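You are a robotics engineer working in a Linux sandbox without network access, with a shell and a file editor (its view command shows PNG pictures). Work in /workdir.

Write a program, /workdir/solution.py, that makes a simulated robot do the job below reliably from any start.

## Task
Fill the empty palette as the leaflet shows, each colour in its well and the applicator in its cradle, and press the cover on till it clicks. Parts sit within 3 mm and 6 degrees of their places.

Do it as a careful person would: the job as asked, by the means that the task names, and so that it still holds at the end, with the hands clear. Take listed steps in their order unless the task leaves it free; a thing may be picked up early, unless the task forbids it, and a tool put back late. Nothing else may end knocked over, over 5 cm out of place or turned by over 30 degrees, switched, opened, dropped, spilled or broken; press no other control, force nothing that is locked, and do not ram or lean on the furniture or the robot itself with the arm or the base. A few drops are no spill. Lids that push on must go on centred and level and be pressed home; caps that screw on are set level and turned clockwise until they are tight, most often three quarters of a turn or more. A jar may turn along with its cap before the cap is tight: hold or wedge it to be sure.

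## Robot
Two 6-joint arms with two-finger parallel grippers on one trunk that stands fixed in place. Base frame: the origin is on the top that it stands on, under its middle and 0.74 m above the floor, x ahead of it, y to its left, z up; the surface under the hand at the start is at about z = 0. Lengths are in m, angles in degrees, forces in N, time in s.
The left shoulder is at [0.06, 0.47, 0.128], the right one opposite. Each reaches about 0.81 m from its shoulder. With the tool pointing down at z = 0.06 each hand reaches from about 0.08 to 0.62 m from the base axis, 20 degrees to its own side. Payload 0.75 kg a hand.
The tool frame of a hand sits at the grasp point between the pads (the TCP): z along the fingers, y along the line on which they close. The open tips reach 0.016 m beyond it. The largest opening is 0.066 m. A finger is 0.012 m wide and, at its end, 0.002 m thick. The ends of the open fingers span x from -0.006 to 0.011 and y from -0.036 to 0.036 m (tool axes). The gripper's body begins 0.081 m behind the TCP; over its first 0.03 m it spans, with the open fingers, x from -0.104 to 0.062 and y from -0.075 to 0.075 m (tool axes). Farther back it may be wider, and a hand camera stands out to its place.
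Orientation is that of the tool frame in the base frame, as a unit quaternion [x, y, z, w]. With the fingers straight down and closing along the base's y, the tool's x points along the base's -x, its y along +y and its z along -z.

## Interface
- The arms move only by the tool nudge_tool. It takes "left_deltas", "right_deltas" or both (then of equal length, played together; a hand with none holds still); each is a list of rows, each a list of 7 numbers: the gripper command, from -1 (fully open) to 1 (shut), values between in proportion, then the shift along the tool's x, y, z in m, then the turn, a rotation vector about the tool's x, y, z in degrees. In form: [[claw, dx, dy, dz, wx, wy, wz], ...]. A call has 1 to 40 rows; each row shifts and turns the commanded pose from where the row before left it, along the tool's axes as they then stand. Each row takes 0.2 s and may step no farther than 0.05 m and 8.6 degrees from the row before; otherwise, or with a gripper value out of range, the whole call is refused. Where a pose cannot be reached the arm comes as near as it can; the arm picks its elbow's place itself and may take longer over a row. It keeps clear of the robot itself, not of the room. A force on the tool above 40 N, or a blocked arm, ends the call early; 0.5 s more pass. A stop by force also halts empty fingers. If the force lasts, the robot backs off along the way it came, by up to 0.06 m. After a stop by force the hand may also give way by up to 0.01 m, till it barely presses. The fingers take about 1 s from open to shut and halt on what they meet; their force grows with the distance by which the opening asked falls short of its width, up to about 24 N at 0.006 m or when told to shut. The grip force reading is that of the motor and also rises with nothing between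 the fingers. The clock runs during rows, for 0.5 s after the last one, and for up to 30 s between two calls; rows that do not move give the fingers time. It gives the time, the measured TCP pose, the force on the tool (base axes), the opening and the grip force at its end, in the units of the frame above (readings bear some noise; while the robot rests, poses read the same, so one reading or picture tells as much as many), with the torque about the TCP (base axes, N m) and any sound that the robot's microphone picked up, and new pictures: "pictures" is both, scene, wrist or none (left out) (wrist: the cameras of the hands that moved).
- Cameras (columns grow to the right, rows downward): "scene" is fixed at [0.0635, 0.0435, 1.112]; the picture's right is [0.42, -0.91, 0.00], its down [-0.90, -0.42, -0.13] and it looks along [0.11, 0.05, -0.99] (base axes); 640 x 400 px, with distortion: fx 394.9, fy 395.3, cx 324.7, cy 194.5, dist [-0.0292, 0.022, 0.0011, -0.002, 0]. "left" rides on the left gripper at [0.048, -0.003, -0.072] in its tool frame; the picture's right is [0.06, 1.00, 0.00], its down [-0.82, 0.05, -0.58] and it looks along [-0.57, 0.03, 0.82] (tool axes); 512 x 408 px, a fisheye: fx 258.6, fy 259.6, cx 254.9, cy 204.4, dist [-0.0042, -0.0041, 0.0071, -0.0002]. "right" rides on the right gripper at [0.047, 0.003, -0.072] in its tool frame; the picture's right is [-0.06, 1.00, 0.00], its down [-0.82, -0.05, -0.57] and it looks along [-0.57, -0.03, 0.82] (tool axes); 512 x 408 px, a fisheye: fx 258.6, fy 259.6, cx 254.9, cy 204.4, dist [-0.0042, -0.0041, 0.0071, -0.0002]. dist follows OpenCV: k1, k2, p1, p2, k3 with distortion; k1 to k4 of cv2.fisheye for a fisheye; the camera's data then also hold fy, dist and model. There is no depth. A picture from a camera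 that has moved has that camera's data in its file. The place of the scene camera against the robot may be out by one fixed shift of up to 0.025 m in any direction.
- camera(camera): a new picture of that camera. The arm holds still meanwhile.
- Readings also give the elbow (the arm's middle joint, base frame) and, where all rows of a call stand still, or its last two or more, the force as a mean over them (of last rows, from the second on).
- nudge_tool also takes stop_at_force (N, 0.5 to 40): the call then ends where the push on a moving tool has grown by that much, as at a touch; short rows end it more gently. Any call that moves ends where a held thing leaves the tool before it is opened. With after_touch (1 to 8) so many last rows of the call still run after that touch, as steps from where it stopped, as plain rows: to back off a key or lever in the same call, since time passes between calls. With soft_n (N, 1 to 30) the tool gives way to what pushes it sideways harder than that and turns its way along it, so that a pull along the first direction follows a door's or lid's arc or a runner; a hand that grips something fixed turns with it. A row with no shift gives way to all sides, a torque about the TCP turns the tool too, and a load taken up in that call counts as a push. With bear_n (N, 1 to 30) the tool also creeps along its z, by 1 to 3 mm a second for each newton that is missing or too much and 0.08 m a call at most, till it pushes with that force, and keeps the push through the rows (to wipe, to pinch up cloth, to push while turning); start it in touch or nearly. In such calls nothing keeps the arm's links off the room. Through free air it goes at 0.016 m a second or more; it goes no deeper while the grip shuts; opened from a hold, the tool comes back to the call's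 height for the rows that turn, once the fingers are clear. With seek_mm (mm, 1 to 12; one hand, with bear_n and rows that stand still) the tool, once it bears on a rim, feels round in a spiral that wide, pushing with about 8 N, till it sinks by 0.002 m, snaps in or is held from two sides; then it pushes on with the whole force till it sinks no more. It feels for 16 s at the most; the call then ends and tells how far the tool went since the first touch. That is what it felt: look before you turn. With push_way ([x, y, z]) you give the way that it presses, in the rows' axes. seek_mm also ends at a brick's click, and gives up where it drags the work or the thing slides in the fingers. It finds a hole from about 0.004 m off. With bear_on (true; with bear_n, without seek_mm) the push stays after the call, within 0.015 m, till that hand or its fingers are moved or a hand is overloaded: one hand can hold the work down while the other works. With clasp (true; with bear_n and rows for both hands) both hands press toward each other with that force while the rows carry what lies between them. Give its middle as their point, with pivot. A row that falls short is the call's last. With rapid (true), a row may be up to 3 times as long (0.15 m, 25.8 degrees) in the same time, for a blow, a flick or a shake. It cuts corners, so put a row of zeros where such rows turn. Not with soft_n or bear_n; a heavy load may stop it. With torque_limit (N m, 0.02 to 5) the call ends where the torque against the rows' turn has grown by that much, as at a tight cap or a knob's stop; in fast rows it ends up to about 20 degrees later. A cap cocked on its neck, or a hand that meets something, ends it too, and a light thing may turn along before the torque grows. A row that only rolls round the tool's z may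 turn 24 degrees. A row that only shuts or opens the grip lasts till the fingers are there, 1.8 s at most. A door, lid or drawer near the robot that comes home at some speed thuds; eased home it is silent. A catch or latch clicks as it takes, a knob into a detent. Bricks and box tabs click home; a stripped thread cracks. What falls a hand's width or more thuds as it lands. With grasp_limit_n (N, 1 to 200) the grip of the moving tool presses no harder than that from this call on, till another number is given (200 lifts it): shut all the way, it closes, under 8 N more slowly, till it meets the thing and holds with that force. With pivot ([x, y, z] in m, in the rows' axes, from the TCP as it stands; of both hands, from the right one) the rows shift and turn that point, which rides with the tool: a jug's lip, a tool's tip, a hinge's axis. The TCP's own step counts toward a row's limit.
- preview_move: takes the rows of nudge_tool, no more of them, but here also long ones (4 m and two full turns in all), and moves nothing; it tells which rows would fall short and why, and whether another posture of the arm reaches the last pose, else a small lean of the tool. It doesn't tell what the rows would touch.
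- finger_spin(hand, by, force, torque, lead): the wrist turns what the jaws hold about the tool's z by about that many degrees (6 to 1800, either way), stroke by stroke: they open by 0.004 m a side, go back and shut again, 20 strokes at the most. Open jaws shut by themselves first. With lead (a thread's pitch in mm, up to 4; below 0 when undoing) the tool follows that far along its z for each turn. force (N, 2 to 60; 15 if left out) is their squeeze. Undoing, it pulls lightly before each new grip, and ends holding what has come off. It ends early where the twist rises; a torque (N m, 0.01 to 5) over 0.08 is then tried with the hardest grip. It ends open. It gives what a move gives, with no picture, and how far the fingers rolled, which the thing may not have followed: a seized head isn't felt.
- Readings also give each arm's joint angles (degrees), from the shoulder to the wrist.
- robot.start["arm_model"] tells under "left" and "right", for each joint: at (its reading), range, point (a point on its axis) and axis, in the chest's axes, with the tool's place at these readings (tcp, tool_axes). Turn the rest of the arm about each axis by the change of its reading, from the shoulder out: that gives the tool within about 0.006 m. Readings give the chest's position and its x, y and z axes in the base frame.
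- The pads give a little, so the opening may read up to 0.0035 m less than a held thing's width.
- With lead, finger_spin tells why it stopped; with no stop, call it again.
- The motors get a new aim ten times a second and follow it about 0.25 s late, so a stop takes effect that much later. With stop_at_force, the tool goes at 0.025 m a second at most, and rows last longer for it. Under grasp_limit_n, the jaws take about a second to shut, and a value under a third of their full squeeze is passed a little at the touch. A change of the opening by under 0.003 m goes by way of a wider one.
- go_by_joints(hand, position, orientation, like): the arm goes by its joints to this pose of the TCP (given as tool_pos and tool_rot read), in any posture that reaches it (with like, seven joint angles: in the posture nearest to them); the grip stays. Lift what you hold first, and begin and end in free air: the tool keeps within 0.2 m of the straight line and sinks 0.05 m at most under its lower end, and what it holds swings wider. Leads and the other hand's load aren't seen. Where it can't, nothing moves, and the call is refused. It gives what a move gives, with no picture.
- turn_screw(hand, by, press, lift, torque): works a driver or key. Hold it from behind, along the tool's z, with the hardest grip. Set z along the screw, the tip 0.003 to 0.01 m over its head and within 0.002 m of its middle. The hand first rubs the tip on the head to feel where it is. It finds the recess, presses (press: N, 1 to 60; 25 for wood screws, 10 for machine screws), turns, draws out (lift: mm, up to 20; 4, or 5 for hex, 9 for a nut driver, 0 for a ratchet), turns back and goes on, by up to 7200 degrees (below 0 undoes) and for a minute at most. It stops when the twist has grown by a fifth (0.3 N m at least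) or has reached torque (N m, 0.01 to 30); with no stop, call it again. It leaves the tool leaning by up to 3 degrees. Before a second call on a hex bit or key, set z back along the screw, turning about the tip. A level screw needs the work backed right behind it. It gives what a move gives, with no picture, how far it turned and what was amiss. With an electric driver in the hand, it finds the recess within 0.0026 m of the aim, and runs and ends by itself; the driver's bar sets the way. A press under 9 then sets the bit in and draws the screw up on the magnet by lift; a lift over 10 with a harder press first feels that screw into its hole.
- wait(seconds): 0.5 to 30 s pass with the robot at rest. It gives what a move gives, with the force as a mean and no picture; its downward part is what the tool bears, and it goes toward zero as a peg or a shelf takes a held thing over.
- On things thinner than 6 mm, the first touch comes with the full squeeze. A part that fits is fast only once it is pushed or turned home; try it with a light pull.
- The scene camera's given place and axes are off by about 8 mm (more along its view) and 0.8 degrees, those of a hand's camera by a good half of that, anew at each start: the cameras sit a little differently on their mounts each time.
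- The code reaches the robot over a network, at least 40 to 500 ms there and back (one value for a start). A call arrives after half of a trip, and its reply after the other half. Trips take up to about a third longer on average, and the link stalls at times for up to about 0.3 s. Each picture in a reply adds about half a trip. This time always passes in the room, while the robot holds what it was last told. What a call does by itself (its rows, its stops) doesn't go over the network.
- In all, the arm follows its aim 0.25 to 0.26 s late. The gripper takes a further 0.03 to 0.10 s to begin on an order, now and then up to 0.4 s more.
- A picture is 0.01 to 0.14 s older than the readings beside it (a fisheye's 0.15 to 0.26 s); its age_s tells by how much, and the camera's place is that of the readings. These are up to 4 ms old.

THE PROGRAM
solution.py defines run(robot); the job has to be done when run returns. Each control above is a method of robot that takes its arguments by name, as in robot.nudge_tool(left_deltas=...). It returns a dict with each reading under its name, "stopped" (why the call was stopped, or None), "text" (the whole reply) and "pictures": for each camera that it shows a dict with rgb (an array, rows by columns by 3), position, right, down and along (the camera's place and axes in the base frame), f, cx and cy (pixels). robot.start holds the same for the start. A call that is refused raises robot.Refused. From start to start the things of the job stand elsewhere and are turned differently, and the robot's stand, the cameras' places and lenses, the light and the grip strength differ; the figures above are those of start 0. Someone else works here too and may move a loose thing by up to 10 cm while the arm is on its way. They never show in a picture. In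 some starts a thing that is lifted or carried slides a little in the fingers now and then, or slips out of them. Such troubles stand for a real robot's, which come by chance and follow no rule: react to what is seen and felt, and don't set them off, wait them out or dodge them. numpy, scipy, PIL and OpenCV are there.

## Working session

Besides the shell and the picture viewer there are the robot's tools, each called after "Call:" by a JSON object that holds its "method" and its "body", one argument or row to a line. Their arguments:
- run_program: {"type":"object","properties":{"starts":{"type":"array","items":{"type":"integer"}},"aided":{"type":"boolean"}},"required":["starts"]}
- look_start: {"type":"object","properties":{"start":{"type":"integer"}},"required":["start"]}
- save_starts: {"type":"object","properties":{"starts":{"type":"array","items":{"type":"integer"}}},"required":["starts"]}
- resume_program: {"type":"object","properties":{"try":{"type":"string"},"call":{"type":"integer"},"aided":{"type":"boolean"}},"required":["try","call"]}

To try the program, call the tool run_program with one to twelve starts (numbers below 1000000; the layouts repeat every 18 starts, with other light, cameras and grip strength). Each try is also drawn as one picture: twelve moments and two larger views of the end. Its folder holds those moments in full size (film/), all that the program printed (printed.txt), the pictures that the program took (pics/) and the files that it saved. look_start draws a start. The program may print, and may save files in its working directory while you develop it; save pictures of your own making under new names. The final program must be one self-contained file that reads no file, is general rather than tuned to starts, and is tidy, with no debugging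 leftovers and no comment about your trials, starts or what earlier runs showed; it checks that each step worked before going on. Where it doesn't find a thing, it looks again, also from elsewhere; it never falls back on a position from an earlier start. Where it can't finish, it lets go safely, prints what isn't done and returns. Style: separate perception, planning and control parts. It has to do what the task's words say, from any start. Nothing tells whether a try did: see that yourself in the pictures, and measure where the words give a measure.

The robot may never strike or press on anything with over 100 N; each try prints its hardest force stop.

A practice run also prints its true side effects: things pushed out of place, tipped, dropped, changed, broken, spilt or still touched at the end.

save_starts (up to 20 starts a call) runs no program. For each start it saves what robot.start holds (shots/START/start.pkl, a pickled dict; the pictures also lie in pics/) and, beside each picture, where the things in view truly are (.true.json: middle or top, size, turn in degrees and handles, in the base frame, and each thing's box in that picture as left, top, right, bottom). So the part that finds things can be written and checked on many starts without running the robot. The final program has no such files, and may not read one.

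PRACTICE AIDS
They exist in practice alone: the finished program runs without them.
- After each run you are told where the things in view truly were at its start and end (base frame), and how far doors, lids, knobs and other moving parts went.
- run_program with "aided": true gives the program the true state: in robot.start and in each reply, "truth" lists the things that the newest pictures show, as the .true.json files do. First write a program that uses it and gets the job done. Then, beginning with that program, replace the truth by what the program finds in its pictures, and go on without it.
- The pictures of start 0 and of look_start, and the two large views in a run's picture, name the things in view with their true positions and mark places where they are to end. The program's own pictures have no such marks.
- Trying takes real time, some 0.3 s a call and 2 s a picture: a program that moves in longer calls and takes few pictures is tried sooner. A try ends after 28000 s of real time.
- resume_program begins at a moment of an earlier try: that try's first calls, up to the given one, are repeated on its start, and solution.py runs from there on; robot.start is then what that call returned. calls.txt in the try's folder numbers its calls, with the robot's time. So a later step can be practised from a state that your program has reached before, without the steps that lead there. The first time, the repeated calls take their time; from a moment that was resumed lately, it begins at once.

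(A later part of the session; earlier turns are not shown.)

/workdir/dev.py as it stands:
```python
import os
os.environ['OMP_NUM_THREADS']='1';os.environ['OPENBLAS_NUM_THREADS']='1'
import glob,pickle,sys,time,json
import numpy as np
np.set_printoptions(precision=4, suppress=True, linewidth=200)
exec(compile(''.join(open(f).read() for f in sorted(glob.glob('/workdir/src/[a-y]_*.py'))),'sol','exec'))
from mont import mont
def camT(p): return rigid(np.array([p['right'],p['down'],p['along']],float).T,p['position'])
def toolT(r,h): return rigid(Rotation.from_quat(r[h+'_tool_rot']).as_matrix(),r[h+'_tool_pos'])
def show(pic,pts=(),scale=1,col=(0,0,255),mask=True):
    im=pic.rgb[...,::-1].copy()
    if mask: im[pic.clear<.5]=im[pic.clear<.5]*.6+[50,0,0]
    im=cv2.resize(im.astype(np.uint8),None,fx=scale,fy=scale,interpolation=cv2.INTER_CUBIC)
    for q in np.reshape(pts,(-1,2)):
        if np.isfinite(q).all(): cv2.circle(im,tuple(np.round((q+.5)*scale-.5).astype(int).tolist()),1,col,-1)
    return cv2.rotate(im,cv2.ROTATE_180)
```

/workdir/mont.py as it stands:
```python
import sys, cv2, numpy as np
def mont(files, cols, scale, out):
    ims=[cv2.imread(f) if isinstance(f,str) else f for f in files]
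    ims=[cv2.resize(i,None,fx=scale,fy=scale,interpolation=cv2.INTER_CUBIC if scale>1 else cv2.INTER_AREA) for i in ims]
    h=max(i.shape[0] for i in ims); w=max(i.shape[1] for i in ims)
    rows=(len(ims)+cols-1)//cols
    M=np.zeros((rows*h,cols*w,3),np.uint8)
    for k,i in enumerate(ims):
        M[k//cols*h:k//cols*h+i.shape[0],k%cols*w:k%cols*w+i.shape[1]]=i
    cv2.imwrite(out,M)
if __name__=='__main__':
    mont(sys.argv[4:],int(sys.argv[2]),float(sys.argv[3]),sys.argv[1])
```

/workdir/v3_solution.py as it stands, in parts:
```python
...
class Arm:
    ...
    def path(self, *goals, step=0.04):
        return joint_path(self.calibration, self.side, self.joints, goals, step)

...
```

View /workdir/v/a.png

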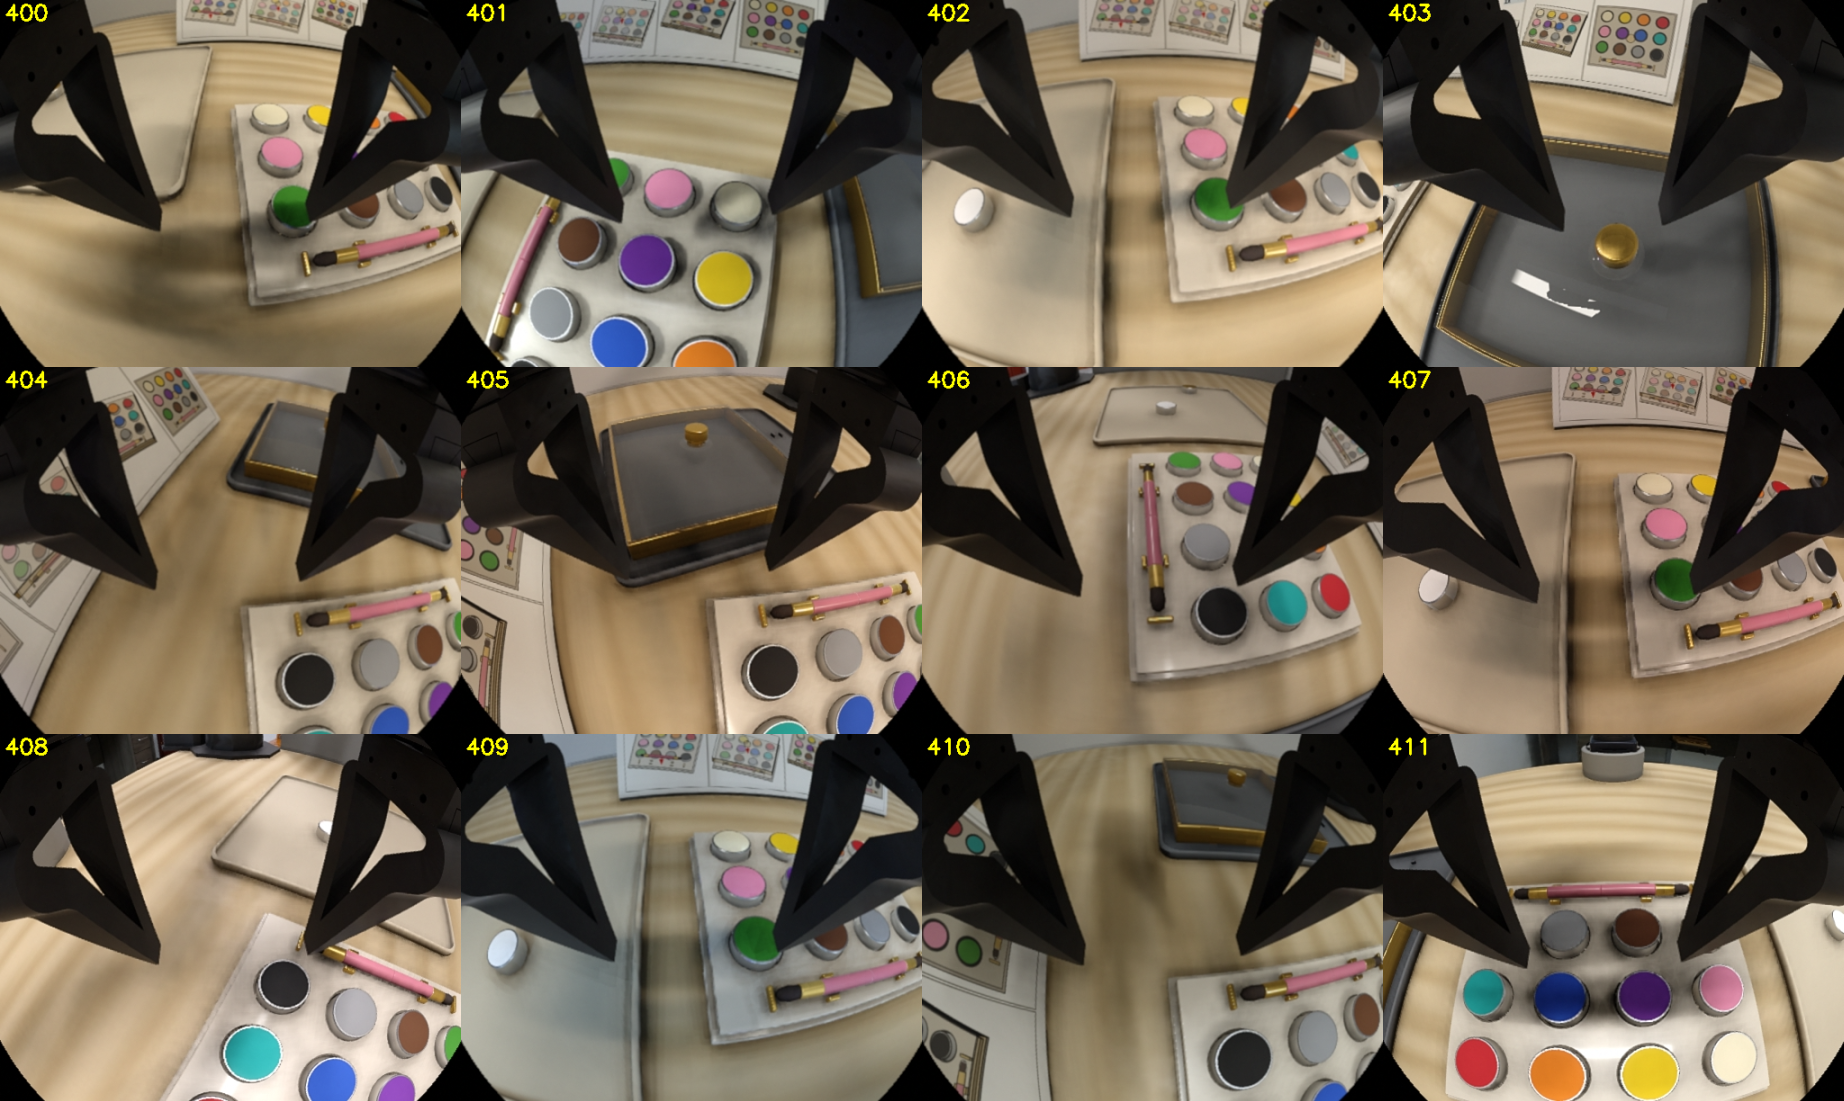

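```bash
cd /workdir; cat > q3.py <<'EOF'
from dev import *
ims=[]
for s in range(400,412):
    im=cv2.imread(sorted(glob.glob(f'runs/034_start{s}/film/*.png'))[-1]);h,w=im.shape[:2]
    im=cv2.resize(im[int(.28*h):int(.66*h),int(.46*w):int(.70*w)],(460,455),interpolation=cv2.INTER_CUBIC);cv2.putText(im,str(s),(5,22),0,.8,(0,255,255),2);ims.append(im)
mont(ims,4,1,'v/a.png')
def strip(s,names):
    o=[]
    for f in names:
        im=cv2.rotate(cv2.imread(f),cv2.ROTATE_180);cv2.putText(im,f"{s} {os.path.basename(f)}",(5,22),0,.8,(0,255,255),2);o.append(im)
    return o
P=lambda s:sorted(glob.glob(f'runs/034_start{s}/pics/*.png'))
F=P(407);i=[k for k,f in enumerate(F) if '181_' in f][0]
mont(strip(407,[F[i+k] for k in (0,1,2,4,6,9,12,14)]),4,.7,'v/b.png')
mont(strip(408,P(408)[19:]),12,.3,'v/c.png')
mont(strip(411,P(411)[19:]),12,.3,'v/d.png')
EOF
python q3.py
```

```text
(no output)
```

View /workdir/v/a.png

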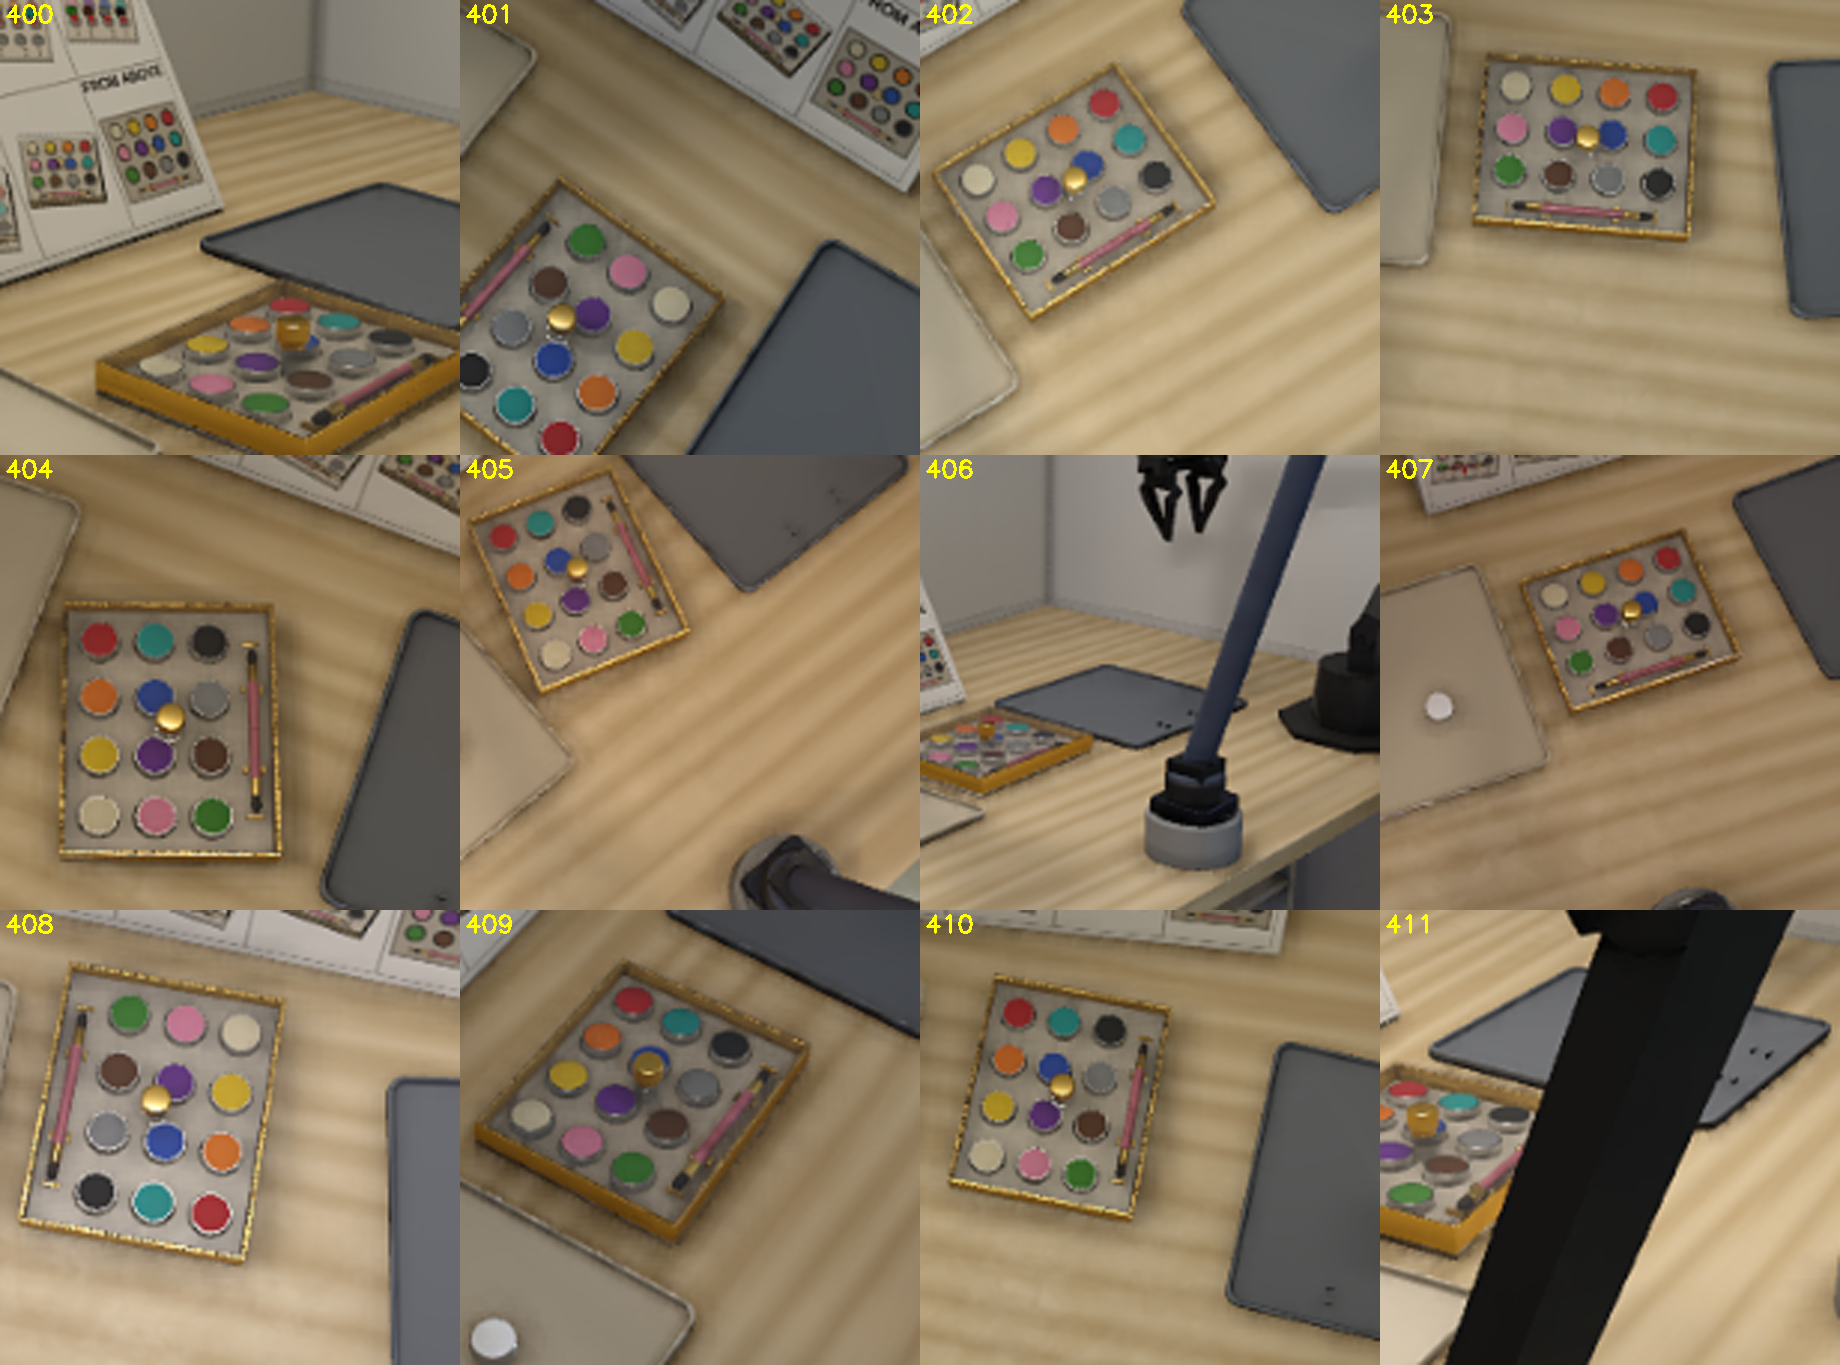

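View /workdir/v/b.png

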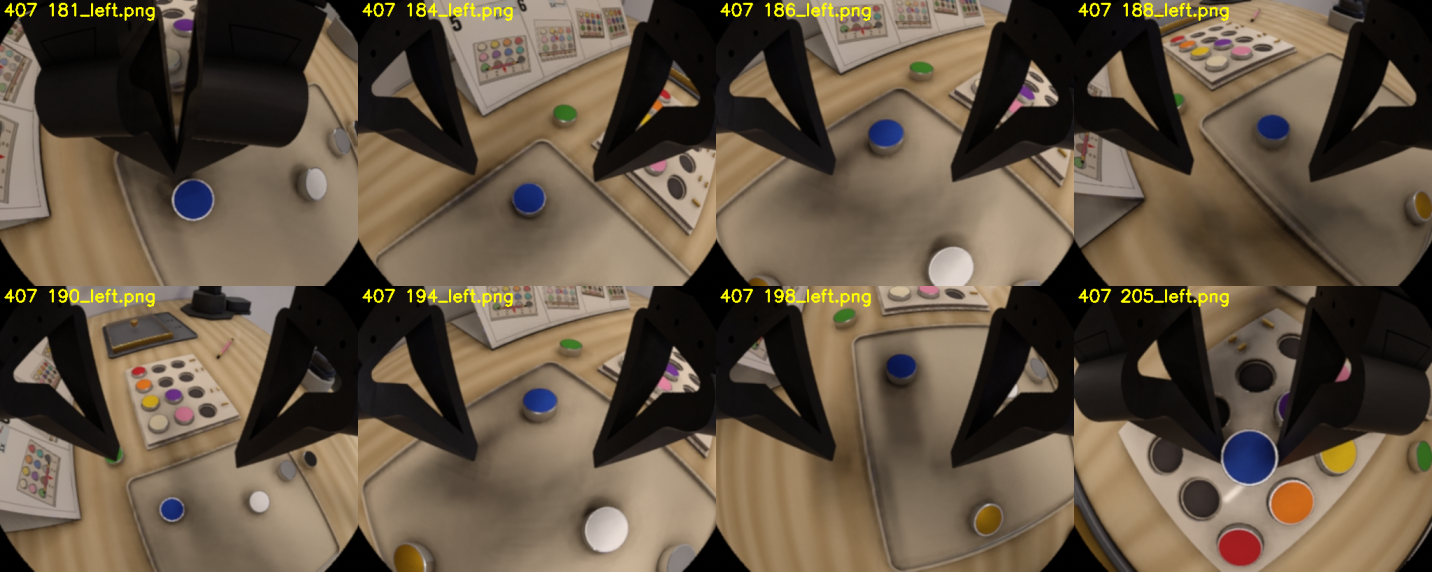

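View /workdir/v/c.png

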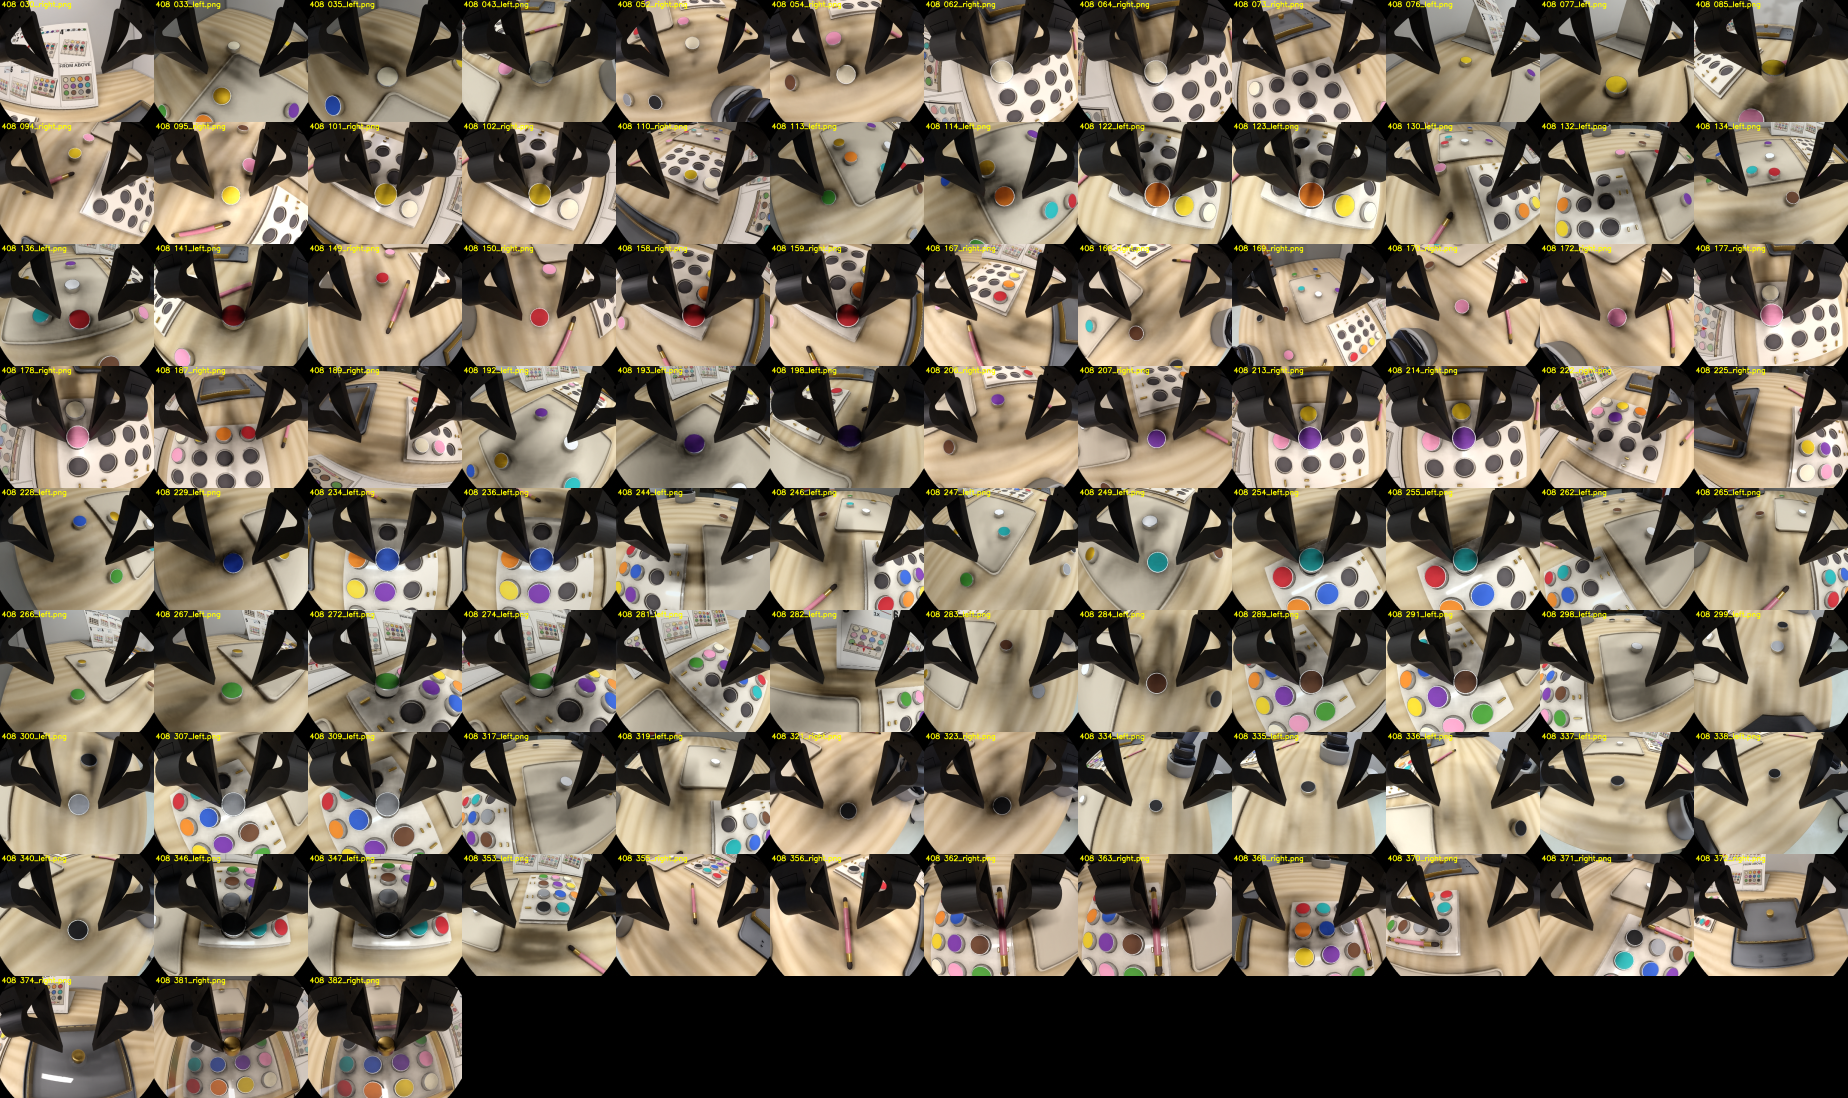

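View /workdir/v/d.png

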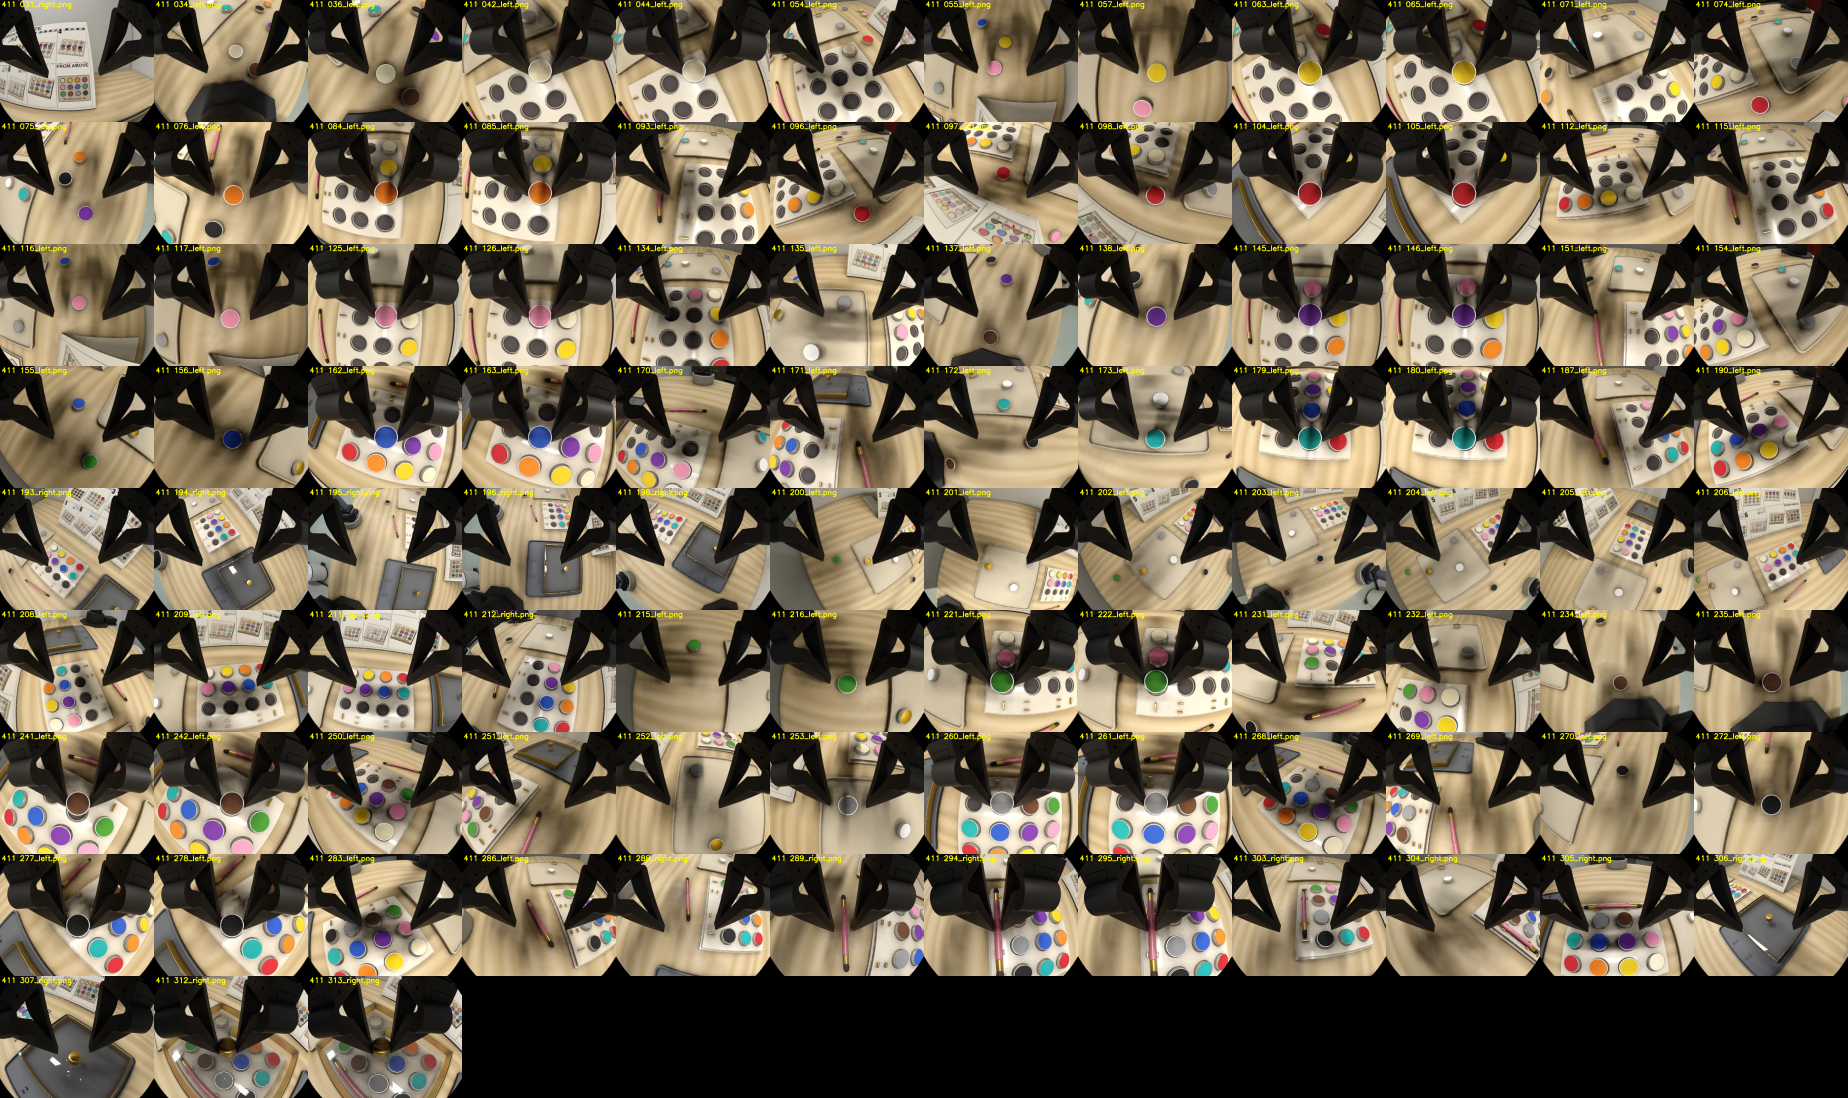

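```bash
cd /workdir && md5sum solution.py v3_solution.py && python3 -m py_compile solution.py && echo compiled && wc -l solution.py && grep -nE "open\(|np\.load|pickle|imread|imwrite|truth|\.save\(" solution.py; ls -d */ | head -50
```

```text
b827bf32af5da428f3969059f493ad56  solution.py
b827bf32af5da428f3969059f493ad56  v3_solution.py
compiled
2496 solution.py
2084:    def open(self, width):
2422:        arm.open(part.openings[1])
2475:            arm.open(max(load.part.openings[1], arm.opening + 0.006))
__pycache__/
pics/
runs/
shots/
src/
src_old/
src_v1/
src_v2/
src_v3/
start0/
v/
```

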